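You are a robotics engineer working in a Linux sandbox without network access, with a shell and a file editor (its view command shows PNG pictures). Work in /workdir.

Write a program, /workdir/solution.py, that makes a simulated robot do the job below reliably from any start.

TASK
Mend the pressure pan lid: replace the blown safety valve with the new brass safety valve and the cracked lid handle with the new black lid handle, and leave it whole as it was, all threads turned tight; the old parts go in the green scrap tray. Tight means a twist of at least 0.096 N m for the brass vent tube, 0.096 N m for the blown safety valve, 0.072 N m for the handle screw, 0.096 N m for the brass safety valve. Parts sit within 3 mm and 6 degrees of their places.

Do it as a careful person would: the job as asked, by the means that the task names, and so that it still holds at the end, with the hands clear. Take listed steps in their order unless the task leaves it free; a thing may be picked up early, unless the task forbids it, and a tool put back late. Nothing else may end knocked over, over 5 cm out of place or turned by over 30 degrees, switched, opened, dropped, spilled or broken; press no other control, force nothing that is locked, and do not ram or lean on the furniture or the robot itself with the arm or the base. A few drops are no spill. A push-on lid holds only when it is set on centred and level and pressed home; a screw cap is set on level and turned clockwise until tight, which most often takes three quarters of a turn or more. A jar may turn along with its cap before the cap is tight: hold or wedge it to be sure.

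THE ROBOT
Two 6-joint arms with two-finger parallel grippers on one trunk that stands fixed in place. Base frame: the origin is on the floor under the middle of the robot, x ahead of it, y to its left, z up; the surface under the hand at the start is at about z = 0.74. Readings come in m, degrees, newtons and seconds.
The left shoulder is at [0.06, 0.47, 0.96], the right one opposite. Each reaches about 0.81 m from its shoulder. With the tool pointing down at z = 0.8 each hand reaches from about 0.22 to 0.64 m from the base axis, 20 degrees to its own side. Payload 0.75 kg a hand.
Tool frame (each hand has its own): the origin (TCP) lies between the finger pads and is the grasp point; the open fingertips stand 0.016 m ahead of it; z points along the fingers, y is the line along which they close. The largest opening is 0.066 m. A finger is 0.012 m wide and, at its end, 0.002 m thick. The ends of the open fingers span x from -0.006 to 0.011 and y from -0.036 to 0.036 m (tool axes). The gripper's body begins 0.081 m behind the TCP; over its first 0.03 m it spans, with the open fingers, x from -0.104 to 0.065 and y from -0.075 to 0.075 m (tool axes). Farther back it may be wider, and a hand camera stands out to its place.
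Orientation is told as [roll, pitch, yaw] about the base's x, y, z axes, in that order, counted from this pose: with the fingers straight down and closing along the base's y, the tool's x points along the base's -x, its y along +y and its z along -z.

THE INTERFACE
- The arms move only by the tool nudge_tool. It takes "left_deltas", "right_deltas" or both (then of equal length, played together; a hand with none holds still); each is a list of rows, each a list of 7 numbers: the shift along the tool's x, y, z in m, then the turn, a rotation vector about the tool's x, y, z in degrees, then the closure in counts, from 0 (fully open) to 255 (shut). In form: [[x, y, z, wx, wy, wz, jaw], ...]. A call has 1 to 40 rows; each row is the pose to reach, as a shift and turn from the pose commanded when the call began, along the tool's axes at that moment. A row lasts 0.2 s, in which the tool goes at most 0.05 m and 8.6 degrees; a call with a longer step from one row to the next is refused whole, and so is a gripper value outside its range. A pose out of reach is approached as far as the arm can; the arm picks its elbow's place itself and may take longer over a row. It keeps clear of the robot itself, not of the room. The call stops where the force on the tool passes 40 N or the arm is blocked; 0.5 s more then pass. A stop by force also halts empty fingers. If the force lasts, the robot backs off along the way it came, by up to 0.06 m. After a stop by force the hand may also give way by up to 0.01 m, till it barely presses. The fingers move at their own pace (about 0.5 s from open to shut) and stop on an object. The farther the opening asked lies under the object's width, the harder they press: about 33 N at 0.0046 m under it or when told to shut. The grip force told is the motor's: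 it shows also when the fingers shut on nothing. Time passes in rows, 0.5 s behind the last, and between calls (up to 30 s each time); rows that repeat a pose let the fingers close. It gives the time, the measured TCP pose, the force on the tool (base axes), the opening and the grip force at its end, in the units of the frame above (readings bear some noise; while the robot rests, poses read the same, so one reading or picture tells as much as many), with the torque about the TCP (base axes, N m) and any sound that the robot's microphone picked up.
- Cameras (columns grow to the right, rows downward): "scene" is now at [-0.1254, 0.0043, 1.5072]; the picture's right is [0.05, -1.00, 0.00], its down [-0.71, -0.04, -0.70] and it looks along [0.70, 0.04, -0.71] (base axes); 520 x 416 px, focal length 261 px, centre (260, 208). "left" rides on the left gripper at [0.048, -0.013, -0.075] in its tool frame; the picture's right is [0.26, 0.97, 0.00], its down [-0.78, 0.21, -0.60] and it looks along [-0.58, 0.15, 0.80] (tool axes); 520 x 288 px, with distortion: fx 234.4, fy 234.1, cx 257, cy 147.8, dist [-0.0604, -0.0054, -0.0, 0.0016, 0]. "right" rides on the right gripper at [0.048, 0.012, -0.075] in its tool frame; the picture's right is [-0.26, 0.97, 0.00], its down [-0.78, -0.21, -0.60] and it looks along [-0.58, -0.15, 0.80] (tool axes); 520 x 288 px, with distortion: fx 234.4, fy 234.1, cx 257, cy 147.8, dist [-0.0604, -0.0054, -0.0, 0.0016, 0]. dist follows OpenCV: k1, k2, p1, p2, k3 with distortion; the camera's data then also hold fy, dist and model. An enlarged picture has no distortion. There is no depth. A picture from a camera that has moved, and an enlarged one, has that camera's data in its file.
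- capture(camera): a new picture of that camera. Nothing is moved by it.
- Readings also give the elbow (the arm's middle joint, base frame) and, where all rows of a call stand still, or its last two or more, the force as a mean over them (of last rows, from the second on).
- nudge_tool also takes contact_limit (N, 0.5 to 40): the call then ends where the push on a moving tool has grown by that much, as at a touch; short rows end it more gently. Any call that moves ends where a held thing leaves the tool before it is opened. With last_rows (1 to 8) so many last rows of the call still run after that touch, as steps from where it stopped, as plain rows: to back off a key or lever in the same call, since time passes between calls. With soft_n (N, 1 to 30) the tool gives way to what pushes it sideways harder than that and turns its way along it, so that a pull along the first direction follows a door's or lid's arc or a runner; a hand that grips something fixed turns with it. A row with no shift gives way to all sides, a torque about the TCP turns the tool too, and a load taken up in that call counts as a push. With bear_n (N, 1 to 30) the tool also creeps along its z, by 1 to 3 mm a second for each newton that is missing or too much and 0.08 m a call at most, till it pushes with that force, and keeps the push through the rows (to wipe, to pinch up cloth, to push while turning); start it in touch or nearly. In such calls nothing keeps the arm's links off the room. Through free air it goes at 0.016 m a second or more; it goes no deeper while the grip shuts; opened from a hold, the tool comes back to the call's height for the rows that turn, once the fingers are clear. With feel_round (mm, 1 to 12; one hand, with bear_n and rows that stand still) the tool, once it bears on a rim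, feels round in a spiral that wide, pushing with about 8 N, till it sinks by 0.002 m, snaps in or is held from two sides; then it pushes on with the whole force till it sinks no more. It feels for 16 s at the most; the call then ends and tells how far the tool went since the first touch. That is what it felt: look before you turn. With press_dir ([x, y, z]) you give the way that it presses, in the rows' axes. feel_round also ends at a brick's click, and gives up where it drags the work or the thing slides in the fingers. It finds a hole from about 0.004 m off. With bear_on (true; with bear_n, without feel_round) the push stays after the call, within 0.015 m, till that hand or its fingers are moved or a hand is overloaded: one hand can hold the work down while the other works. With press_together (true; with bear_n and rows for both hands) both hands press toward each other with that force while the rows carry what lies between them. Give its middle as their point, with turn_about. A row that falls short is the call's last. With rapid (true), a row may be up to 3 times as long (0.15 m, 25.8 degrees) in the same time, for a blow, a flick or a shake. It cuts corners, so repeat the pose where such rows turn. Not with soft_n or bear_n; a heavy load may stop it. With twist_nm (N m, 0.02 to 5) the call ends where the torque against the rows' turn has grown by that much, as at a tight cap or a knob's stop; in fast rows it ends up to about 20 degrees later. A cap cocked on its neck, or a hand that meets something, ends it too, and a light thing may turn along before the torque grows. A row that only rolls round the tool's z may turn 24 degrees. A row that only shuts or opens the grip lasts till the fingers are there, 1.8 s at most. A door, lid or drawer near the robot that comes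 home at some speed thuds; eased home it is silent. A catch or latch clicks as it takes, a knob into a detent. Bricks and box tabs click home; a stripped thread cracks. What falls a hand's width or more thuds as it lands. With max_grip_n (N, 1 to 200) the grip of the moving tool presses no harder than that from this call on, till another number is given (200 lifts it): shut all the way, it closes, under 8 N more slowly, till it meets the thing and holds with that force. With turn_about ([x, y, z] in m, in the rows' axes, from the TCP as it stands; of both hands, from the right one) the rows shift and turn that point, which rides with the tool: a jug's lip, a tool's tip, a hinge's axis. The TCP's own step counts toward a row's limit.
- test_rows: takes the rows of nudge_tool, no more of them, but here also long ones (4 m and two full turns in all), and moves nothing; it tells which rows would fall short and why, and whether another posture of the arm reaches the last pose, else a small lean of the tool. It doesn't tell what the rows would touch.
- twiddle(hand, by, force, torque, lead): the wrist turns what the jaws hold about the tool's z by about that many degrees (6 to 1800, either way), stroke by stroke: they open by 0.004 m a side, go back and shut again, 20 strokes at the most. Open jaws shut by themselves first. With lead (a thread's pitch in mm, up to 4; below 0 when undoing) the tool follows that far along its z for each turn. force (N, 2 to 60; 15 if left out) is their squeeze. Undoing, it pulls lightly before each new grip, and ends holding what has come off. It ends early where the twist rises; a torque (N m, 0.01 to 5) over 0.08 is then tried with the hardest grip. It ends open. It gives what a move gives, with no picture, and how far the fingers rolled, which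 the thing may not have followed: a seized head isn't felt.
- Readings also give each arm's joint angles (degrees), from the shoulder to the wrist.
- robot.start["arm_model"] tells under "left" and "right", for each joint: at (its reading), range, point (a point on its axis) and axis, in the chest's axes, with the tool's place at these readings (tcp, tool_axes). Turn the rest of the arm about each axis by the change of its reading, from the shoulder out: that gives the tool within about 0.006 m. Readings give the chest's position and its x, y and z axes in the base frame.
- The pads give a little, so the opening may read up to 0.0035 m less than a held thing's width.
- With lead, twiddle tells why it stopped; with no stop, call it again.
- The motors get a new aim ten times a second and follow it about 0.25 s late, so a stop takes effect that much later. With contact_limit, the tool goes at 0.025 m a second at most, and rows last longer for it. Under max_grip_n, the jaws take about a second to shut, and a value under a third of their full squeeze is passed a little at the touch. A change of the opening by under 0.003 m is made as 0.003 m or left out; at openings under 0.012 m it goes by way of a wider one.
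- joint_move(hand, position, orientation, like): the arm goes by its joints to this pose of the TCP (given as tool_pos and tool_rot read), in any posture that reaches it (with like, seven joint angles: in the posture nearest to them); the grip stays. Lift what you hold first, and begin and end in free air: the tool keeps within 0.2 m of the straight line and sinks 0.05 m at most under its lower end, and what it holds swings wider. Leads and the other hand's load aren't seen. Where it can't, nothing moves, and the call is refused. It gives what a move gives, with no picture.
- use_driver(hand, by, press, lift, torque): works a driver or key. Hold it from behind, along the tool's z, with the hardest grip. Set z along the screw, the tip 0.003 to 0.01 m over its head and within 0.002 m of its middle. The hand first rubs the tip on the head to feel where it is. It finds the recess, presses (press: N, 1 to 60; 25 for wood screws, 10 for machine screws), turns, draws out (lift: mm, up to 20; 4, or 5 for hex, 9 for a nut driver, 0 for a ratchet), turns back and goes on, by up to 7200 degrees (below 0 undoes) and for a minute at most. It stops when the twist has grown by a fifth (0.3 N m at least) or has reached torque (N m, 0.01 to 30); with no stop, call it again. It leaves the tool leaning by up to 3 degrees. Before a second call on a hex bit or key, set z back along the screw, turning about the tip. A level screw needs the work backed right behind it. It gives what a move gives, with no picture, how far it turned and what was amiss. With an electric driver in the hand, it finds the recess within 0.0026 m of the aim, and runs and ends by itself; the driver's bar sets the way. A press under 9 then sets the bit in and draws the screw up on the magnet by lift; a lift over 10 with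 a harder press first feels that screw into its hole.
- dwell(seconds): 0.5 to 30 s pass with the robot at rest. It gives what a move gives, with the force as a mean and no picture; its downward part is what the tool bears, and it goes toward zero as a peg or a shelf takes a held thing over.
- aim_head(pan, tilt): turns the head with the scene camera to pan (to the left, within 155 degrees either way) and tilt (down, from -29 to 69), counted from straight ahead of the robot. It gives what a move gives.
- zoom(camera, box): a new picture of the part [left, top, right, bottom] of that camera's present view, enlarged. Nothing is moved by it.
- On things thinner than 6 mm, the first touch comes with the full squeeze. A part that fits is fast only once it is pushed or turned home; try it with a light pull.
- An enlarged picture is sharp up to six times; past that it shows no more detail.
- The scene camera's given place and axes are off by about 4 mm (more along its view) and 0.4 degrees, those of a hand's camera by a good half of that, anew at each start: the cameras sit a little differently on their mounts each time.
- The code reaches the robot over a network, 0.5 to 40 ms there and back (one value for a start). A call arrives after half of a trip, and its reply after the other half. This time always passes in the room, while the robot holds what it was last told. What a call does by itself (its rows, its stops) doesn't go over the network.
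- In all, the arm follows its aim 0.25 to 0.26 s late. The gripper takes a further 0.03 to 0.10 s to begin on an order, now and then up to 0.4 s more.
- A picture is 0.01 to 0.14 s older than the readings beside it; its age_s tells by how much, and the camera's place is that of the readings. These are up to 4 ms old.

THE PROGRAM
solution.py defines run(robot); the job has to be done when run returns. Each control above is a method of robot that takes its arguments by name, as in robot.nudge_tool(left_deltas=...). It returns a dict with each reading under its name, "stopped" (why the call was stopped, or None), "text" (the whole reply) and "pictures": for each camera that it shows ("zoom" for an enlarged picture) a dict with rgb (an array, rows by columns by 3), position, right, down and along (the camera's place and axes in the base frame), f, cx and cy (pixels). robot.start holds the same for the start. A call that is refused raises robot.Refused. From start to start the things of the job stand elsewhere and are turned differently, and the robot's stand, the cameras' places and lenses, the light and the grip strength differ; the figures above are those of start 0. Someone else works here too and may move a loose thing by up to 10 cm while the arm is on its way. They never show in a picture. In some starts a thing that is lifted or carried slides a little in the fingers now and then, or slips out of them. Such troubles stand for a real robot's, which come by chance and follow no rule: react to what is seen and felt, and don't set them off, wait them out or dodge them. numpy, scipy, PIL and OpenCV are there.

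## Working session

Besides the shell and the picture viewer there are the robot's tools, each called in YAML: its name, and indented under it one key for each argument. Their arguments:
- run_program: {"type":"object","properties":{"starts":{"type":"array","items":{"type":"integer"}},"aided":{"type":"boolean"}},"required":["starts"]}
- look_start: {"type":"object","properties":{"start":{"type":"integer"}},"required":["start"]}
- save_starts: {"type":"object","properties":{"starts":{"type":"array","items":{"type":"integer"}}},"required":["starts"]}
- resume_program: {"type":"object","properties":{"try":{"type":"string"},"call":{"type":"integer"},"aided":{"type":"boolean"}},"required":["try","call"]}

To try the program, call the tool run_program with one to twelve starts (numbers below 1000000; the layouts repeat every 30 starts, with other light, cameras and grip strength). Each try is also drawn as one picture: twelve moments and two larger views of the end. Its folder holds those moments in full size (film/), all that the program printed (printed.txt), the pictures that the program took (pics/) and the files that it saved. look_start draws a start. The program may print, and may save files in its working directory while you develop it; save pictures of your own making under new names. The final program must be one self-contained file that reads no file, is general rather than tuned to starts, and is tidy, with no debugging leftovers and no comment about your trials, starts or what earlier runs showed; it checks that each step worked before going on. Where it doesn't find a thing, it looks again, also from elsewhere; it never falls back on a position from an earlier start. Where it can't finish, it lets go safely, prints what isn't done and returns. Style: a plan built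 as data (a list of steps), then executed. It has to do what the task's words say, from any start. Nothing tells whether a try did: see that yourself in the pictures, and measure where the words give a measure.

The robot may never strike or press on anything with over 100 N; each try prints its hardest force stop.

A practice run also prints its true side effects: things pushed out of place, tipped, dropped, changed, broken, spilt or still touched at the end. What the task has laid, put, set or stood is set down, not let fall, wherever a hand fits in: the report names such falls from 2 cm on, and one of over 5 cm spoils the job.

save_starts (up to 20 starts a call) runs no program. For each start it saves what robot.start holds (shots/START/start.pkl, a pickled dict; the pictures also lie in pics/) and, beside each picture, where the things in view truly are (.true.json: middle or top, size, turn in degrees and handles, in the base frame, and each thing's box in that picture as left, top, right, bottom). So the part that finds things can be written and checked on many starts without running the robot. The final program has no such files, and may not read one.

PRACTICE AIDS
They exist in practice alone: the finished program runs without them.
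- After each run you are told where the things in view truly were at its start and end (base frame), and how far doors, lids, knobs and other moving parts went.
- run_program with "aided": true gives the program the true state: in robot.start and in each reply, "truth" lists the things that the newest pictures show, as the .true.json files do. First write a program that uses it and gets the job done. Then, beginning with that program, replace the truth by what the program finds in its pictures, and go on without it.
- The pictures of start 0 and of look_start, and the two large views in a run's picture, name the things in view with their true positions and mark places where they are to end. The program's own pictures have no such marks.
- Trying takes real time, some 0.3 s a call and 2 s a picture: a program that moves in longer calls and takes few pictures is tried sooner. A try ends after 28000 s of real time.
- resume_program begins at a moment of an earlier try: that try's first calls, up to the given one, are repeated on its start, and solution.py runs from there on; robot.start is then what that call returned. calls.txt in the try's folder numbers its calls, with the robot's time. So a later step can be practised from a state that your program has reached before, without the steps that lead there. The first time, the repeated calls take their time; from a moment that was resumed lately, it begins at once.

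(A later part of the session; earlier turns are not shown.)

```bash
cd /workdir && cat src/50_things.py src/60_bench.py
```

```text
# ---------------------------------------------------------------- what is known of the things

Grip = namedtuple("Grip", "tool width cost")
Thread = namedtuple("Thread", "pitch length period opening rest press twist")
Post = namedtuple("Post", "seat tool half")


def grips(pinches, pads):
    """All ways to hold a thing, each as the tool's pose in the thing's frame. A pinch is a point, the line
    to close along, the width there and a cost; a pad is where that point lies on the fingers, and a cost."""
    for point, line, width, cost in pinches:
        for y in (unit(line), -unit(line)):
            for angle in np.arange(0, 360, 7.5):
                x = turn(y * angle) @ unit(np.cross(y, UP + (1e-6, 0, 0)))
                rot = np.array([x, y, np.cross(x, y)]).T
                for across, deep, extra in pads:
                    tool = pose(np.array(point) * MM - rot @ (TIP + (across * MM, 0, -deep * MM)), rot)
                    yield Grip(tool, width * MM, cost + extra)


def round_about(point, angles, width, cost=0.0):
    return [(point, turn((0, 0, angle))[:, 0], width, cost) for angle in angles]


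class Kind:
    """One sort of thing: where to look at it (`focus`, in pictures so high), the point that goes first into
    its seat (`foot`), how to hold it, and which of its sides can lie down."""

    def __init__(self, model, focus, spans, foot=(0, 0, 0), pinches=(), pads=(), downs=(), thread=None):
        self.model, self.spans, self.thread = model, spans, thread
        self.focus, self.foot = np.array(focus) * MM, np.array(foot) * MM
        self.grips = list(grips(pinches, pads))
        corners = np.vstack([part.points for part in model])
        self.size = np.ptp(corners, axis=0).max()
        self.points = samples(model, self.size / 16)
        faces, middle = ConvexHull(corners).equations[:, :3], (corners.min(0) + corners.max(0)) / 2
        self.rests = []
        for down in downs:
            tilt = pose(rot=align(faces[(faces @ unit(down)).argmax()], -UP))
            self.rests.append(shift(*-carry(tilt, middle)[:2], -carry(tilt, corners)[:, 2].min()) @ tilt)


X, Y = np.eye(3)[:2]
SCREWS = Kind(SCREW, (0, 0, -4), (0.10, 0.036), (0, 0, -18), round_about((0, 0, 1.5), range(0, 180, 30), 9.0),
              [(2, 3.5, 0), (5, 3.5, 0.3), (2, 2, 0.6), (5, 2, 0.9)], [(1, 0, -0.1), UP], Thread(0.8 * MM, 4.8 * MM, None, 0.013, 4, 6, 0.13))
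VALVES = Kind(VALVE, (0, 0, 3), (0.10, 0.04), (0, 0, -7),
              round_about((0, 0, 5.5), (30, 90, 150), 17.9) + round_about((0, 0, 5.5), (0, 60, 120), 20.7, 2.0),
              [(2, 6, 0), (4, 4, 0.4), (5, 2.5, 1.0)], [-UP, (0.866, 0.5, 0), UP], Thread(1.3 * MM, 4.0 * MM, 60, 0.028, 0, 14, 0.2))
GUARDS = Kind(GUARD, (105, 0, 54), (0.11, 0.055), (98, 0, 50),
              [((122, 0, 63), Y, 33.6, 0), ((100, 0, 51), Y, 26, 3), ((88, 0, 51), UP, 2, 3), ((122, 0, 64), X, 2, 3)],
              [(2.5, 6, 0), (4, 3, 1)], [-UP, X, Y, -Y, (-0.41, 0, 0.91)])
HANDLES = Kind(HANDLE, (112, 0, 48), (0.2, 0.075), (98, 0, 36),
               [((x, 0, z), line, width, cost) for x, z, wide, cost in ((112, 44, 30, 0), (140, 41, 27.4, 0.3), (175, 41, 25.3, 0.5))
                for line, width in ((Y, wide), (UP, 16))], [(3, 5.5, 0), (4, 3, 1)], [(-0.2, 0, -1), Y, -Y, UP])
LIDS = Kind(LID, (85, 0, 45), (0.2, 0.06), pinches=[((95, 0, 40), Y, 30, 0)], pads=[(3, 10, 0), (3, 3, 1)])
TRAYS = Kind(TRAY, (-50, 0, 19), (0.2, 0.06))
SCRAPS = Kind(SCRAP, (0, 0, 15), (0.3,))
DRIVERS = Kind(DRIVER, (-50, 0, 15), (0.2,))


def work_pose(x, z, lean=0.0):
    return shift(x * MM, 0, z * MM) @ pose(rot=turn((0, -lean, 0)) @ DOWNWARD) @ shift(-0.4 * MM, 0, -TIP[2])


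INNER = Post(shift(86 * MM, 0, 52 * MM), work_pose(86, 52), 19)
OUTER = Post(shift(110 * MM, 0, 52 * MM), work_pose(110, 53.7, 13), 21)
VENT = Post(shift(46 * MM, 0, 36.4 * MM), work_pose(46, 39), 30)


class Thing:
    """A thing and its `seat` on its `holder`: a tray, the lid, an arm or, without one, the table."""

    def __init__(self, name, kind, holder=None, seat=None, seen=True):
        self.name, self.kind, self.holder, self.seat = name, kind, holder, seat
        self.seen, self.lost = seen, False
        self.viewer, self.stray, self.wound = None, None, 0.0

    @property
    def place(self):
        return self.seat if self.holder is None else self.holder.place @ self.seat

    @property
    def focus(self):
        return carry(self.place, self.kind.focus)

    def put(self, holder, place):
        self.holder, self.seat = holder, place if holder is None else inv(holder.place) @ place


class Spot:
    """Where a thing is to go: any of some seats on a holder, `depth` deep in a hole."""

    def __init__(self, holder, seats, depth=0.0):
        self.holder, self.seats, self.depth = holder, seats, depth

    def place(self, seat):
        return seat if self.holder is None else self.holder.place @ seat


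class Lost(Trouble):
    """A thing is not where it was thought to be."""

    def __init__(self, thing):
        super().__init__(f"the {thing.name} is not where it was")
        thing.lost = True


# ---------------------------------------------------------------- the bench: seeing it and moving over it

STILL, NUDGED, UNSURE = (0.7 * MM, 0.4), (2 * MM, 2.0), (9 * MM, 4.0)
IN_HAND = [((1.2 * MM, 0.3 * MM, 1.2 * MM), (1.5, 3, 2)), ((4 * MM, 0.5 * MM, 4 * MM), (4, 14, 8))]
AT_REST = [((1.5 * MM, 1.5 * MM, 0.6 * MM), (2, 2, 3)), ((8 * MM, 8 * MM, 1.5 * MM), (5, 5, 14))]


class Bench:
    """The two arms and what they know of the things on the table."""

    def __init__(self, robot):
        self.link = Link(robot)
        self.left, self.right = self.arms = Arm(self.link, "left"), Arm(self.link, "right")
        self.lid, self.tray, self.scrap = self.bases = (
            Thing("lid", LIDS), Thing("repair tray", TRAYS), Thing("scrap tray", SCRAPS))
        things = [*self.bases,
                  Thing("cracked handle", HANDLES, self.lid, np.eye(4)),
                  Thing("guard", GUARDS, self.lid, np.eye(4)),
                  Thing("inner screw", SCREWS, self.lid, INNER.seat),
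                  Thing("outer screw", SCREWS, self.lid, OUTER.seat),
                  Thing("blown valve", VALVES, self.lid, VENT.seat, seen=False),
                  Thing("new handle", HANDLES, self.tray, shift(-144.4 * MM, 65.9 * MM, 4 * MM)),
                  Thing("screwdriver", DRIVERS, self.tray, shift(0, -62.5 * MM, 4 * MM), seen=False),
                  Thing("new valve", VALVES)]
        self.things = {thing.name: thing for thing in things}
        self.edges = None

    def other(self, arm):
        return self.right if arm is self.left else self.left

    def known(self, *without):
        """The things whose place is known, but for the given ones and what rides on those."""
        def sure(thing):
            return not isinstance(thing, Thing) or (
                thing.seat is not None and not thing.lost and thing not in without and sure(thing.holder))
        return [thing for thing in self.things.values() if sure(thing)]

    def held(self, arm):
        return next((thing for thing in self.known() if thing.holder is arm), None)

    def solids(self, *without):
        return [part.moved(thing.place) for thing in self.known(*without) if thing.holder not in self.arms
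                for part in thing.kind.model if part.blocks]

    def hiders(self, arm, point, *without):
        """What may stand between an arm's camera and a point."""
        return [arm.in_view()] + [(thing.kind.model, thing.place, (0.7 if thing.seen else 2) * MM) for thing in self.known()
                                  if thing not in without and np.linalg.norm(thing.focus - point) < 0.1 + thing.kind.size]

    def whole(self, base, without=None):
        """The parts that have been seen to ride on a tray or the lid, and the model of it with them."""
        riders = [thing for thing in self.known(without) if thing.holder is base and thing.seen]
        return riders, base.kind.model + [part for thing in riders for part in moved(thing.kind.model, thing.seat)]

    # ------------------------------------------------------------ the hand cameras

    def sight(self, arm, views, base, point, without=None):
        """Correct the place of a tray or the lid, and the arm's joint offsets. Tells whether it was there."""
        riders, model = self.whole(base, without)
        strays = [base.stray, UNSURE] if base.viewer is arm else [UNSURE]
        seen = arm.sight(views, model, base.place, carry(inv(base.place), point), strays, self.hiders(arm, point, base, *riders))
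        if seen.score >= FAIR:
            base.seat, base.viewer, base.stray = seen.place, arm, STILL
        return seen.score >= FAIR

    def refit(self, arm, views, thing, slacks):
        """Correct the place of a part. `slacks` say how far it may have shifted and turned: along the tool's
        axes if it is held, else along the table's. Tells whether it was there."""
        axes = thing.place[:3, :3].T @ (arm.place[:3, :3] if thing.holder is arm else np.eye(3))
        seen, _ = find_any(views, thing.kind.model, thing.place, [doubts(*slack, axes) for slack in slacks],
                           thing.kind.focus, self.hiders(arm, thing.focus, thing))
        if seen.score >= FAIR:
            thing.put(thing.holder, seen.place)
            thing.seen, thing.viewer = True, arm
        return seen.score >= FAIR

    def examine(self, arm, thing, slacks=AT_REST):
        """Look at a thing from where the hand is, and at what it lies on."""
        views = arm.views(thing.focus, *thing.kind.spans)
        base = thing if thing in self.bases else thing.holder
        if base in self.bases and not self.sight(arm, views, base, thing.focus, None if base is thing else thing):
            raise Lost(base)
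        if base is None and thing.viewer is not arm:
            slacks = slacks[1:]
        if base is not thing and not self.refit(arm, views[::-1] if base and thing.seen else views, thing, slacks):
            raise Lost(thing)

    def vantage(self, arm, point, height, side=0.0):
        """A pose from which the hand's camera has a clear view of a point."""
        way = point - arm.chain.points[0]
        facing = pose(point, turn((0, 0, np.degrees(np.arctan2(way[1], way[0])))))
        poses = [facing @ pose(rot=turn((0, -lean, 0))) @ spin(side) @ pose(rot=DOWNWARD) @ shift(0, 0, -height - TIP[2])
                 for lean in (0, 12, 24, 36)]
        strains = [arm.strain(tool) + 0.5 * k for k, tool in enumerate(poses)]
        return poses[int(np.argmin(strains))]

    def visit(self, arm, thing):
        if thing.holder is None and thing not in self.bases and arm.learnt_at is None:
            self.visit(arm, min(self.bases, key=lambda base: arm.distance(base.focus)))
        self.travel(arm, self.vantage(arm, thing.focus, 0.06 if arm.learnt_at is not None else 0.09), 0.06)
        self.examine(arm, thing)

    # ------------------------------------------------------------ moving

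    def outline(self, arm, opening=None):
        """Points of the hand and of what it holds, in the tool's frame."""
        thing = self.held(arm)
        if thing:
            return np.vstack([hand_points(arm.opening), carry(thing.seat, thing.kind.points)])
        return np.vstack([hand_points(arm.opening), hand_points(opening or arm.opening)])

    def travel(self, arm, goal, opening=None):
        """Go up, across and down again, no higher than it takes to clear everything."""
        if self.other(arm).distance(self.other(arm).place[:3, 3]) > 0.3 and not self.parking:
            self.park(self.other(arm))
        end = arm.posture(goal)
        if end is None:
            raise Trouble(f"a place is out of the {arm.side} arm's reach")
        start, points, solids = arm.place, self.outline(arm, opening), self.solids()
        shares = np.linspace(0, 1, 2 + int(max(gap(start, goal)[0] / 0.02, np.abs(end - arm.joints).max() / 6)))
        path = [arm.chain.forward(arm.joints + arm.offsets + share * (end - arm.joints)) for share in shares]
        margin, level = (14 if self.held(arm) else 22) * MM, min(start[2, 3], goal[2, 3])
        for share, tool in zip(shares, path):
            tool[2, 3] = max(level, start[2, 3] + share * (goal[2, 3] - start[2, 3]))
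            while clearance(solids, carry(tool, points), margin) < margin:
                level = tool[2, 3] = tool[2, 3] + 4 * MM
        for tool in path:
            tool[2, 3] = max(tool[2, 3], level)
        if level > start[2, 3] + 3 * MM:
            arm.move(path[0], pace=0.012)
        arm.move(*path[1:], opening=opening)
        if level > goal[2, 3] + 3 * MM:
            arm.move(goal, pace=0.012)

    parking = False

    def park(self, arm):
        """Take an arm out of the way and out of the head camera's view."""
        goal = pose(arm.chain.points[0] * (1, 1.17, 0) + (0.22, 0, 1.08), DOWNWARD)
        if gap(arm.place, goal)[0] > 0.04:
            self.parking = True
            try:
                if arm.height() < TABLE + 0.12:
                    arm.move(shift(0, 0, 0.05) @ arm.place, pace=0.012)
                self.travel(arm, goal)
            finally:
                self.parking = False

    # ------------------------------------------------------------ finding room

    def room(self, points, solids, on_table):
        """How far points lie, seen from above, from what stands higher than they do and from the table's edge."""
        out = -(points[:, :2] @ self.edges[:, :2].T + self.edges[:, 2]).max(1) if on_table else np.ones(len(points))
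        for solid in solids:
            if solid.points[:, 2].max() > points[0, 2]:
                out = np.minimum(out, solid.depth(points))
        return out

    def free_seats(self, thing, holder, rest, arms):
        """For each of eight headings the best free seat on a tray's floor or the table, the best first."""
        if holder:
            half, frame = holder.kind.model[0].points.max(0) - 0.025, holder.place @ shift(0, 0, 4 * MM)
        else:
            half, frame = (0.24, 0.5), shift(0.44, 0.1, TABLE)
        grid = np.array([(x, y, 0) for x in np.arange(-half[0], half[0], 0.015) for y in np.arange(-half[1], half[1], 0.015)])
        middles, solids = carry(frame, grid), self.solids(thing)
        effort = np.linalg.norm(middles - thing.focus, axis=1) / 0.3
        for arm in arms:
            effort += (np.maximum(np.abs(arm.distance(middles) - 0.4) - 0.09, 0) / 0.05) ** 2
        options = []
        for heading in range(0, 360, 45):
            shadow = carry(spin(heading) @ rest, thing.kind.points) * (1, 1, 0)
            shadow = shadow[np.unique((shadow / 0.018).round(), axis=0, return_index=True)[1]] + 5 * MM * UP
            room = self.room(carry(frame, (grid[:, None] + shadow).reshape(-1, 3)), solids, holder is None)
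            cost = effort + (np.maximum(0.04 - room.reshape(len(grid), -1).min(1), 0) / 0.009) ** 2
            seat = frame @ flat(*grid[cost.argmin()], heading) @ rest
            options.append((cost.min(), inv(holder.place) @ seat if holder else seat))
        options.sort(key=lambda option: option[0])
        return [seat for cost, seat in options if cost < options[0][0] + 2]
```

```bash
cd /workdir && cat src/70_handling.py
```

```text
# ---------------------------------------------------------------- picking up and putting down

Choice = namedtuple("Choice", "cost grip opening seat")
SPIRAL = [(0, 0, 0)] * 2 + [(r * np.cos(a), r * np.sin(a), 0) for r, n in ((0.9 * MM, 5), (1.9 * MM, 8))
                            for a in np.arange(n) * 2 * np.pi / n]


def leaning(tool):
    """What it costs to lean the hand so far."""
    lean, sideways = np.degrees(np.arccos(np.clip(-tool[2, 2], -1, 1))), np.degrees(np.arcsin(min(abs(tool[2, 1]), 1)))
    return (lean / 22) ** 2 + (sideways / 9) ** 2 if lean < 56 else np.inf


def crowding(arm, tool, width, solids, own):
    """What it costs to close or open the fingers on a thing there, and the opening to use."""
    best = np.inf, None
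    if clearance(solids + own, carry(tool, hand_points(width + 2.5 * MM)), MM) < 0.2 * MM:
        return best
    strain = arm.strain(tool)
    for side, extra in ((7 * MM, 0.0), (3 * MM, 1.0)):
        opening = max(width + 2 * side, 0.014)
        points = carry(tool, hand_points(opening))
        if strain + extra < best[0] and clearance(solids + own, points, MM) > 0.2 * MM:
            room = min(clearance(solids, points + height * MM * UP, 6 * MM) for height in (4, 11, 20, 35))
            if room > MM:
                best = min(best, (strain + extra + ((6 * MM - room) / (2.5 * MM)) ** 2, opening), key=lambda b: b[0])
    return best


class Hands(Bench):
    """Takes things from wherever they lie to wherever they are to go."""

    def choose(self, arm, thing, place, spot):
        """The grip that suits best both to take a thing at a place and to put it at a spot, or None."""
        solids, model = self.solids(thing), [part for part in self.whole(thing)[1] if part.blocks]
        places = [place] + [spot.place(seat) for seat in spot.seats]
        owns, ranked, picks = [moved(model, where) for where in places], [], {}
        for index, grip in enumerate(thing.kind.grips):
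            cost = grip.cost + leaning(place @ grip.tool)
            if cost < np.inf:
                ranked += [(cost + leaning(places[k] @ grip.tool), index, k) for k in range(1, len(places))]
        best = Choice(30.0, None, None, None)
        for cost, index, k in sorted(ranked):
            if cost > best.cost - 0.3:
                break
            grip = thing.kind.grips[index]
            if index not in picks:
                picks[index] = crowding(arm, place @ grip.tool, grip.width, solids, owns[0])
            cost += picks[index][0]
            if cost < best.cost - 0.3:
                cost += crowding(arm, places[k] @ grip.tool, grip.width, solids, owns[k])[0]
                best = min(best, Choice(cost, grip, picks[index][1], spot.seats[k - 1]), key=lambda c: c.cost)
        return best if best.grip else None

    def choose_seat(self, arm, thing, spot):
        """The seat of a spot that suits best for a thing as it is held, or None."""
        solids, options = self.solids(), []
        for seat in spot.seats:
            tool = spot.place(seat) @ inv(thing.seat)
            if leaning(tool) < np.inf:
                cost, opening = crowding(arm, shift(0, 0, 1.5 * MM) @ tool, arm.opening + 1.5 * MM, solids, [])
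                options.append(Choice(cost + leaning(tool) + gap(arm.place, tool)[1] / 180, None, opening, seat))
        return min((choice for choice in options if choice.cost < 30), key=lambda c: c.cost, default=None)

    def approach(self, arm, thing, tool, opening, slacks=AT_REST):
        """Bring the open fingers round a thing, looking on the way. `tool` gives their newest goal."""
        top = carry(thing.place, thing.kind.points)
        top = top[np.linalg.norm((top - carry(tool(), TIP))[:, :2], axis=1) < 0.03, 2].max()
        over = top - carry(tool(), TIP)[2] + 6 * MM
        self.travel(arm, shift(0, 0, over + 0.025) @ tool(), opening)
        self.examine(arm, thing, slacks)
        arm.move(shift(0, 0, over + 2 * MM) @ tool(), pace=0.008)
        for _ in range(3):
            arm.settle(shift(0, 0, over) @ tool())
            self.examine(arm, thing, slacks)
            if np.linalg.norm(arm.miss(tool(), TIP)[:2]) < 2.5 * MM:
                break
        self.descend(arm, tool())

    def descend(self, arm, goal):
        level = carry(goal, TIP)[2]
        if arm.height() > level + 3 * MM:
            arm.line_up(goal, within=0.5 * MM)
            arm.plumb(level + 2 * MM)
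        arm.line_up(goal, sinking=True)
        arm.sink(level, spare=0.0)

    def seize(self, arm, thing, choice):
        self.approach(arm, thing, lambda: thing.place @ choice.grip.tool, choice.opening)
        if not -6 * MM < arm.grip(0.0) - choice.grip.width < 3 * MM or arm.opening < 0.5 * MM:
            self.withdraw(arm, choice.opening)
            raise Trouble(f"the fingers missed the {thing.name}")

    def withdraw(self, arm, opening):
        arm.grip(opening)
        arm.plumb(arm.height() + 0.018)

    def take(self, arm, thing, choice):
        self.seize(arm, thing, choice)
        holder, place, across = thing.holder, thing.place, carry(arm.place, (0, 0, 0.01))
        line = arm.place[:3, 1]
        thing.put(arm, pose(line * (line @ (across - carry(place @ choice.grip.tool, (0, 0, 0.01))))) @ place)
        thing.wound = 0.0
        if holder:
            holder.stray = NUDGED
        arm.plumb(arm.height() + 0.022)
        self.check_hold(arm, thing)

    def check_hold(self, arm, thing, views=None):
        """See how a thing sits in the fingers."""
        if arm.opening < 0.5 * MM:
            raise Trouble(f"the {thing.name} has slipped out of the fingers")
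        if not self.refit(arm, views or arm.views(thing.focus, thing.kind.spans[-1]), thing, IN_HAND):
            raise Trouble(f"the {thing.name} has shifted in the fingers")

    def lookout(self, arm, thing, above, target):
        """A pose near `above` from which a held thing hides little of its target."""
        marks = target + MM * np.array([(x, y, 0.5) for x in range(-16, 17, 8) for y in range(-16, 17, 8)])
        points, solids, options = self.outline(arm), self.solids(), []
        ahead, aside = np.cross(above[:3, 1], -UP), above[:3, 1] * (1, 1, 0)
        for x, y in product((0, -0.022), (0, -0.035, 0.035)):
            tool = pose(x * ahead + y * aside) @ above
            arm.lens.camera = tool @ arm.mount
            shown = arm.lens.inside(arm.lens.project(marks), 12) & ~hidden(
                arm.lens.eye, marks, [(hand(arm.opening), tool), (thing.kind.model, tool @ thing.seat)], MM)
            if clearance(solids, carry(tool, points), 0.01) > 8 * MM:
                options.append((shown.mean() - np.hypot(x, y) * 4 - 0.05 * arm.strain(tool), tool))
        return max(options, key=lambda option: option[0], default=(0, above))[1]

    def put(self, arm, thing, spot, choice):
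        """Set a held thing down, or into its hole, and let go."""
        base, seat, depth = spot.holder, choice.seat, spot.depth

        def goal(height):
            return shift(0, 0, height) @ spot.place(seat) @ inv(thing.seat)

        def foot():
            return carry(thing.seat, thing.kind.foot)

        def mouth():
            return carry(spot.place(seat), thing.kind.foot) + depth * UP

        self.travel(arm, self.lookout(arm, thing, goal(depth + 0.035), mouth()))
        if base and not self.sight(arm, arm.views(mouth(), 0.16, 0.06), base, mouth()):
            raise Lost(base)
        self.check_hold(arm, thing)
        self.travel(arm, goal(depth + 0.022))
        arm.move(goal(depth + 7 * MM), pace=0.006)
        for nudge in SPIRAL:
            arm.settle(goal(depth + 3.5 * MM), foot())
            for _ in range(3 if base is self.lid or depth else 0):
                views = arm.views(carry(arm.place, foot()), *thing.kind.spans)
                if base:
                    self.sight(arm, views, base, mouth())
                self.check_hold(arm, thing, views[::-1])
                if np.abs(arm.miss(goal(depth + 3.5 * MM), foot()) / ([2 * MM] * 3 + [2.5] * 3)).max() < 1:
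                    break
                arm.settle(goal(depth + 3.5 * MM), foot())
            arm.line_up(pose(nudge) @ goal(depth), foot(), sinking=True)
            entry = min(depth, 4 * MM)
            if arm.sink(mouth()[2] - (entry or 0.7 * MM), foot()) < (entry - 1.6 * MM if depth else 4 * MM):
                if depth > entry:
                    arm.plumb(mouth()[2] - depth + MM, foot())
                if not depth or arm.sink(mouth()[2] - depth, foot(), spare=1.5 * MM) < max(2 * MM, depth / 3):
                    break
            arm.plumb(mouth()[2] + 3.5 * MM, foot())
        else:
            raise Trouble(f"the {thing.name} does not go into its place")
        arm.bear(2)
        thing.put(base, pose(carry(spot.place(seat), thing.kind.foot) - carry(arm.place, foot())) @ thing.place
                  if depth else pose(UP * (mouth()[2] - arm.height(foot()))) @ thing.place)
        self.withdraw(arm, choice.opening)
        if base:
            base.stray = NUDGED
        self.examine(arm, thing)

    def stopovers(self, thing, arms, spot):
        """Spots to take a new grip at, first those where a thing lies most nearly as it has to end."""
        wanted = spot.place(spot.seats[0])[2, :3]
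        if thing.kind.thread and wanted[2] > 0.9 and spot.holder is self.lid:
            yield self.rack(thing)
        for rest in sorted(thing.kind.rests, key=lambda rest: angle_between(rest[2, :3], wanted)):
            for seat in self.free_seats(thing, None, rest, arms):
                yield Spot(None, [seat])

    def rack(self, thing):
        """The first hole of the rack that is free and takes a screw or valve."""
        holes = RACK_HOLES[2:] if thing.kind is VALVES else RACK_HOLES[1::-1]
        others = [other.focus for other in self.known(thing)
                  if other.kind.thread and other.holder not in self.arms]
        x = max((x * MM for x, _ in holes),
                key=lambda x: min([0.012] + [np.linalg.norm(carry(self.tray.place, (x, 0, 0.02)) - p) for p in others]))
        depth = min(-thing.kind.foot[2], (RACK_TOP - 4) * MM)
        height = RACK_TOP * MM - depth - thing.kind.foot[2]
        return Spot(self.tray, [flat(x, 0, height, heading) for heading in range(0, 360, 30)], depth)

    def next_leg(self, thing, arm, spot, choose):
        """Which hand takes a thing where next on its way to a spot. `choose` tells how a leg can be done."""
        direct, fallback = choose(arm, spot), None
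        if direct:
            return arm, spot, direct
        for helper in (arm, self.other(arm)):
            if helper.distance(thing.focus) < 0.72:
                for stop in self.stopovers(thing, {helper, arm}, spot):
                    choice = choose(helper, stop)
                    if choice and self.choose(arm, thing, stop.place(choice.seat), spot):
                        return helper, stop, choice
                    fallback = fallback or choice and (helper, stop, choice)
        if not fallback:
            raise Trouble(f"no hand finds a way to take the {thing.name} there")
        return fallback

    def bring(self, thing, arm, spot):
        """Take a thing to a spot, with a stop to turn it or to change hands where that is needed."""
        for _ in range(5):
            if thing.holder not in self.arms:
                viewer = min(self.arms, key=lambda one: one.distance(thing.focus) - 0.12 * (one is arm))
                if gap(viewer.place, pose(thing.focus))[0] > 0.06 or thing.viewer is not viewer:
                    self.visit(viewer, thing)
                helper, _, choice = self.next_leg(thing, arm, spot, lambda one, stop: self.choose(one, thing, thing.place, stop))
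                if helper is not viewer:
                    self.visit(helper, thing)
                self.take(helper, thing, choice)
            helper, stop, choice = self.next_leg(thing, arm, spot,
                                                 lambda one, stop: thing.holder is one and self.choose_seat(one, thing, stop))
            self.put(helper, thing, stop, choice)
            if stop is spot:
                return
        raise Trouble(f"the {thing.name} could not be turned the right way up")

    def drag_lid(self, goal):
        """Slide the lid along the table."""
        arm, lid = self.left, self.lid
        choice = self.choose(arm, lid, lid.place, Spot(None, [goal]))
        if not choice:
            raise Trouble("the lid is out of reach")
        self.seize(arm, lid, choice)
        hold = inv(arm.place) @ lid.place
        try:
            arm.move(shift(0, 0, MM) @ goal @ inv(hold), pace=0.006, turn_pace=1.5)
            arm.bear()
        finally:
            there = arm.place @ hold
            lid.seat = pose(carry(there, lid.kind.focus) * (1, 1, 0) + TABLE * UP) @ spin(yaw_of(there)) @ pose(
                -lid.kind.focus * (1, 1, 0))
            lid.stray = (3 * MM, 3.0)
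            self.withdraw(arm, choice.opening)
        self.examine(arm, lid)

    def can_slide(self, goal):
        """Whether the lid has room to slide to a place."""
        shadow = np.vstack([samples(LID[:1], 0.02), samples(HANDLE, 0.02)]) * (1, 1, 0) + 9 * MM * UP
        solids = self.solids(self.lid)
        rooms = [self.room(carry(between(self.lid.place, goal, share), shadow), solids, True).min()
                 for share in np.linspace(0, 1, 5)]
        return min(rooms) > min(0.018, rooms[0] - 2 * MM)
```

```bash
cd /workdir && cat src/80_job.py src/90_plan.py
```

```text
# ---------------------------------------------------------------- the steps of the job

class Job(Hands):
    """Each step first sees what is left of it to do, so that it can be tried again."""

    home = None

    def survey(self):
        for arm in self.arms:
            if not arm.calibrated:
                arm.calibrate()
        for base in self.bases:
            if base.seat is None:
                self.locate(base)
        self.map_table()
        self.visit(self.left, self.tray)
        if self.things["new valve"].seat is None:
            self.search(self.things["new valve"])

    def recover(self):
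        """After a setback: free the hands of what they don't hold, and find what has gone astray."""
        for arm in self.arms:
            thing = self.held(arm)
            if thing and arm.grip(0.0) < 0.5 * MM:
                thing.put(None, thing.place)
                thing.lost = True
            elif not thing and arm.height() < TABLE + 0.1:
                arm.bear()
                self.withdraw(arm, max(arm.opening + 6 * MM, 0.014) if arm.jaw == SHUT else None)
        for thing in self.things.values():
            if thing.lost:
                self.locate(thing) if thing in self.bases else self.search(thing)

    def pull_in(self):
        """Slide the lid to where the left hand can stand upright over its screws."""
        arm, lid = self.left, self.lid
        self.visit(arm, lid)
        self.home = lid.place if self.home is None else self.home

        def beyond(place):
            return max(arm.distance(carry(place, post.seat[:3, 3])) for post in (OUTER, VENT)) - 0.52

        def cost(place):
            far = self.right.distance(carry(place, (0.175, 0, 0))) - 0.58
            return (gap(place, lid.place)[0] / 0.1 + (gap(place, lid.place)[1] / 30) ** 2
                    + (max(beyond(place), 0) / 0.01) ** 2 + (max(far, 0) / 0.04) ** 2)

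        if beyond(lid.place) > 0.018:
            options = [shift(x * MM, y * MM) @ lid.place @ spin(turned)
                       for x, y, turned in product(range(-160, 21, 10), range(-60, 161, 10), range(-24, 25, 8))]
            self.drag_lid(next(place for place in sorted(options, key=cost) if self.can_slide(place)))
            if beyond(lid.place) > 0.035:
                raise Trouble("the lid is still too far away")

    def put_back(self):
        """Slide the lid to where it stood."""
        distance, angle = gap(self.lid.place, self.home)
        if (distance > 0.015 or angle > 8) and self.can_slide(self.home):
            self.drag_lid(self.home)

    def store(self, part, side, tray):
        """Set a part down in a tray."""
        arm, tray = getattr(self, side), self.things[tray]
        if part.holder is not tray:
            self.bring(part, arm, Spot(tray, self.free_seats(part, tray, part.kind.rests[0], [arm])))

    def shelve(self, part):
        """Stand a screw in the rack."""
        if part.holder is not self.tray or part.seat[2, 2] < 0.95:
            self.bring(part, self.left, self.rack(part))

    def misfit(self, part):
        """How far the screw holes of the handle or the guard lie from their places on the lid."""
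        holes = np.array([INNER.seat[:3, 3], OUTER.seat[:3, 3]])
        return np.linalg.norm(carry(part.seat, holes) - holes, axis=1).max() if part.holder is self.lid else np.inf

    def mount(self, part, depth, within):
        """Put the handle or the guard in its place on the lid."""
        if self.misfit(part) > within * MM:
            self.bring(part, self.left, Spot(self.lid, [np.eye(4)], depth * MM))
        if self.misfit(part) > within * MM:
            raise Trouble(f"the {part.name} does not sit in its place")

    def stands(self, part, post):
        off = part.seat[:3, 3] - post.seat[:3, 3]
        return (part.holder is self.lid and np.linalg.norm(off[:2]) < 2.5 * MM and part.seat[2, 2] > 0.97
                and off[2] < part.kind.thread.length + 3.5 * MM)

    def insert(self, part, post):
        """Stand a screw or valve in its hole, on the start of its thread."""
        if not self.stands(part, post):
            seat = shift(0, 0, part.kind.thread.length) @ post.seat
            self.bring(part, self.left, Spot(self.lid, [seat @ spin(heading) for heading in range(0, 360, 30)],
                                             -part.kind.foot[2] - part.kind.thread.length))
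        if not self.stands(part, post):
            raise Trouble(f"the {part.name} does not stand in its hole")

    # ------------------------------------------------------------ turning

    def engage(self, part, post, sign):
        """Have the open fingers round a screw or valve. Gives the roll at which to grip it for a stroke."""
        arm, thread = self.left, part.kind.thread
        slacks = [((0.5 * MM, 0.5 * MM, 1.5 * MM), (2, 2, 13 if thread.period else 0.1))]

        def tool():
            return self.lid.place @ post.tool

        fresh = gap(arm.place, tool())[0] > 8 * MM
        if fresh:
            self.approach(arm, part, tool, thread.opening, slacks)
        else:
            self.examine(arm, part, slacks)
            miss = arm.miss(tool(), TIP)
            fresh = np.linalg.norm(miss[:2]) > MM or abs(miss[2]) > 1.5 * MM or abs(miss[5]) > 3
            if fresh:
                arm.plumb(carry(tool(), TIP)[2] + 3 * MM)
                arm.settle(shift(0, 0, 2.5 * MM) @ tool())
                self.descend(arm, tool())
        if fresh and thread.rest:
            arm.sink(carry(tool(), TIP)[2] - MM, spare=1.5 * MM)
        arm.bear(thread.rest)
        start = -0.4 * sign * post.half
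        if thread.period:
            return start + wrap(yaw_of(arm.place) - yaw_of(part.place) - start, thread.period)
        return -sign * post.half

    def wind(self, part, post, degrees):
        """Note that a part has been turned clockwise by so much."""
        thread, wound = part.kind.thread, part.wound + degrees
        height = np.clip(part.seat[2, 3] - post.seat[2, 3] - degrees / 360 * thread.pitch, 0, thread.length)
        part.seat, part.wound = shift(0, 0, height) @ post.seat @ spin(yaw_of(part.seat) - degrees), wound
        self.lid.stray = NUDGED

    def spin_on(self, part, post, degrees):
        """Turn a part that runs easily by about so many degrees clockwise."""
        sign, end = np.sign(degrees), part.wound + degrees
        while sign * (end - part.wound) > 0:
            count = int(min(np.ceil(abs(end - part.wound) / (2 * post.half)), 14))
            starts = [self.engage(part, post, sign)] + [-sign * post.half] * (count - 1)
            self.left.strokes(starts, sign * post.half)
            self.wind(part, post, sum(sign * post.half - start for start in starts))

    def wrench(self, part, post, sign, **options):
        """One slow stroke with the lid pressed down. Tells whether it was stopped, and how far the lid came along."""
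        arm, thread, start = self.left, part.kind.thread, self.engage(part, post, sign)
        heading = yaw_of(self.lid.place)
        arm.roll(start)
        if not 5 * MM < arm.grip(0.0) < thread.opening - 3 * MM:
            self.withdraw(arm, thread.opening)
            raise Lost(part)
        arm.bear(thread.press)
        before = yaw_of(arm.place)
        stopped = arm.roll(sign * post.half - start, pace=5.0, **options)
        self.wind(part, post, wrap(before - yaw_of(arm.place)))
        arm.bear(thread.rest)
        arm.grip(thread.opening)
        self.lid.stray = (2 * MM, 0.5 * post.half)
        self.examine(arm, self.lid)
        along = wrap(heading - yaw_of(self.lid.place))
        self.wind(part, post, -along)
        arm.roll(wrap(yaw_of(arm.place) - yaw_of(self.lid.place @ post.tool)))
        return bool(stopped), sign * along

    def is_free(self, part, post):
        """Lift a part a little, and see whether the lid stays behind."""
        arm, lid, thread = self.left, self.lid, part.kind.thread
        arm.roll(self.engage(part, post, 0))
        if arm.grip(0.0) < 5 * MM:
            self.withdraw(arm, thread.opening)
            raise Lost(part)
        start = arm.place
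        arm.plumb(arm.height() + (2.5 if thread.period else 5) * MM)
        riders, model = self.whole(lid, part)
        views, others = arm.views(part.focus, 0.06), self.hiders(arm, part.focus, lid, *riders)
        scores = [fit(views, model, place, doubts(0.4 * MM, 0.7), post.seat[:3, 3], others, 0.5 * MM).score
                  for place in (lid.place, pose(UP * (arm.place - start)[2, 3]) @ lid.place)]
        arm.plumb(carry(start, TIP)[2])
        arm.bear()
        self.withdraw(arm, thread.opening)
        lid.stray = NUDGED
        return scores[0] > scores[1]

    def undo(self, part, post):
        """Unscrew a part till it stands loose in its hole."""
        if not self.stands(part, post):
            return
        full = 360 * part.kind.thread.length / part.kind.thread.pitch
        for _ in range(6):
            if part.wound < -50:
                break
            self.wrench(part, post, -1)
        self.spin_on(part, post, min(-1.08 * full - 60 - part.wound, -300))
        if not self.is_free(part, post):
            raise Trouble(f"the {part.name} is not free yet")

    def run_down(self, part, post):
        """Screw a part in till shortly before its seat."""
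        full = 360 * part.kind.thread.length / part.kind.thread.pitch
        if part.wound < full - 150:
            self.spin_on(part, post, full - 150 - part.wound)

    def tighten(self, part, post):
        """Turn a part till it has stopped the wrist, or taken the lid along, twice in a row."""
        firm = 0
        for _ in range(int(600 / post.half)):
            stopped, along = self.wrench(part, post, 1, twist_nm=part.kind.thread.twist)
            firm = firm + 1 if stopped or along > 8 else 0
            if firm == 2:
                part.seat = post.seat @ spin(yaw_of(part.seat))
                return self.withdraw(self.left, part.kind.thread.opening)
        raise Trouble(f"the {part.name} does not get tight")


# ---------------------------------------------------------------- the plan

Step = namedtuple("Step", "text skill part details", defaults=(None, ()))
PLAN = [
    Step("find the things", Job.survey),
    Step("pull the lid within reach", Job.pull_in),
    Step("undo the outer screw", Job.undo, "outer screw", (OUTER,)),
    Step("undo the inner screw", Job.undo, "inner screw", (INNER,)),
    Step("stand the inner screw in the rack", Job.shelve, "inner screw"),
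    Step("stand the outer screw in the rack", Job.shelve, "outer screw"),
    Step("lay the guard in the repair tray", Job.store, "guard", ("left", "repair tray")),
    Step("lay the cracked handle in the scrap tray", Job.store, "cracked handle", ("right", "scrap tray")),
    Step("undo the blown valve", Job.undo, "blown valve", (VENT,)),
    Step("put the blown valve in the scrap tray", Job.store, "blown valve", ("right", "scrap tray")),
    Step("stand the new valve in its hole", Job.insert, "new valve", (VENT,)),
    Step("screw the new valve in", Job.run_down, "new valve", (VENT,)),
    Step("tighten the new valve", Job.tighten, "new valve", (VENT,)),
    Step("put the new handle on", Job.mount, "new handle", (5.4, 2.0)),
    Step("put the guard on", Job.mount, "guard", (0.0, 1.3)),
    Step("stand the outer screw in its hole", Job.insert, "outer screw", (OUTER,)),
    Step("stand the inner screw in its hole", Job.insert, "inner screw", (INNER,)),
    Step("screw the inner screw in", Job.run_down, "inner screw", (INNER,)),
    Step("screw the outer screw in", Job.run_down, "outer screw", (OUTER,)),
    Step("tighten the outer screw", Job.tighten, "outer screw", (OUTER,)),
    Step("tighten the inner screw", Job.tighten, "inner screw", (INNER,)),
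    Step("slide the lid back", Job.put_back),
]
TRIES = 6


def execute(job, plan):
    """Work through the steps, each with several tries. Gives those that are left."""
    left, setbacks, shaken = list(plan), Counter(), False
    while left and setbacks[left[0].text] < TRIES:
        step = left[0]
        try:
            if shaken:
                job.recover()
            step.skill(job, *([job.things[step.part]] if step.part else []), *step.details)
            left, shaken = left[1:], False
        except (Trouble, job.link.robot.Refused) as trouble:
            print(f"Setback in '{step.text}': {trouble}")
            setbacks[step.text] += 1
            shaken = True
    return left


def run(robot):
    job = Job(robot)
    left = execute(job, PLAN)
    for arm in job.arms:
        job.park(arm)
    print("Not done: " + "; ".join(step.text for step in left) if left else "The lid is mended.")
```

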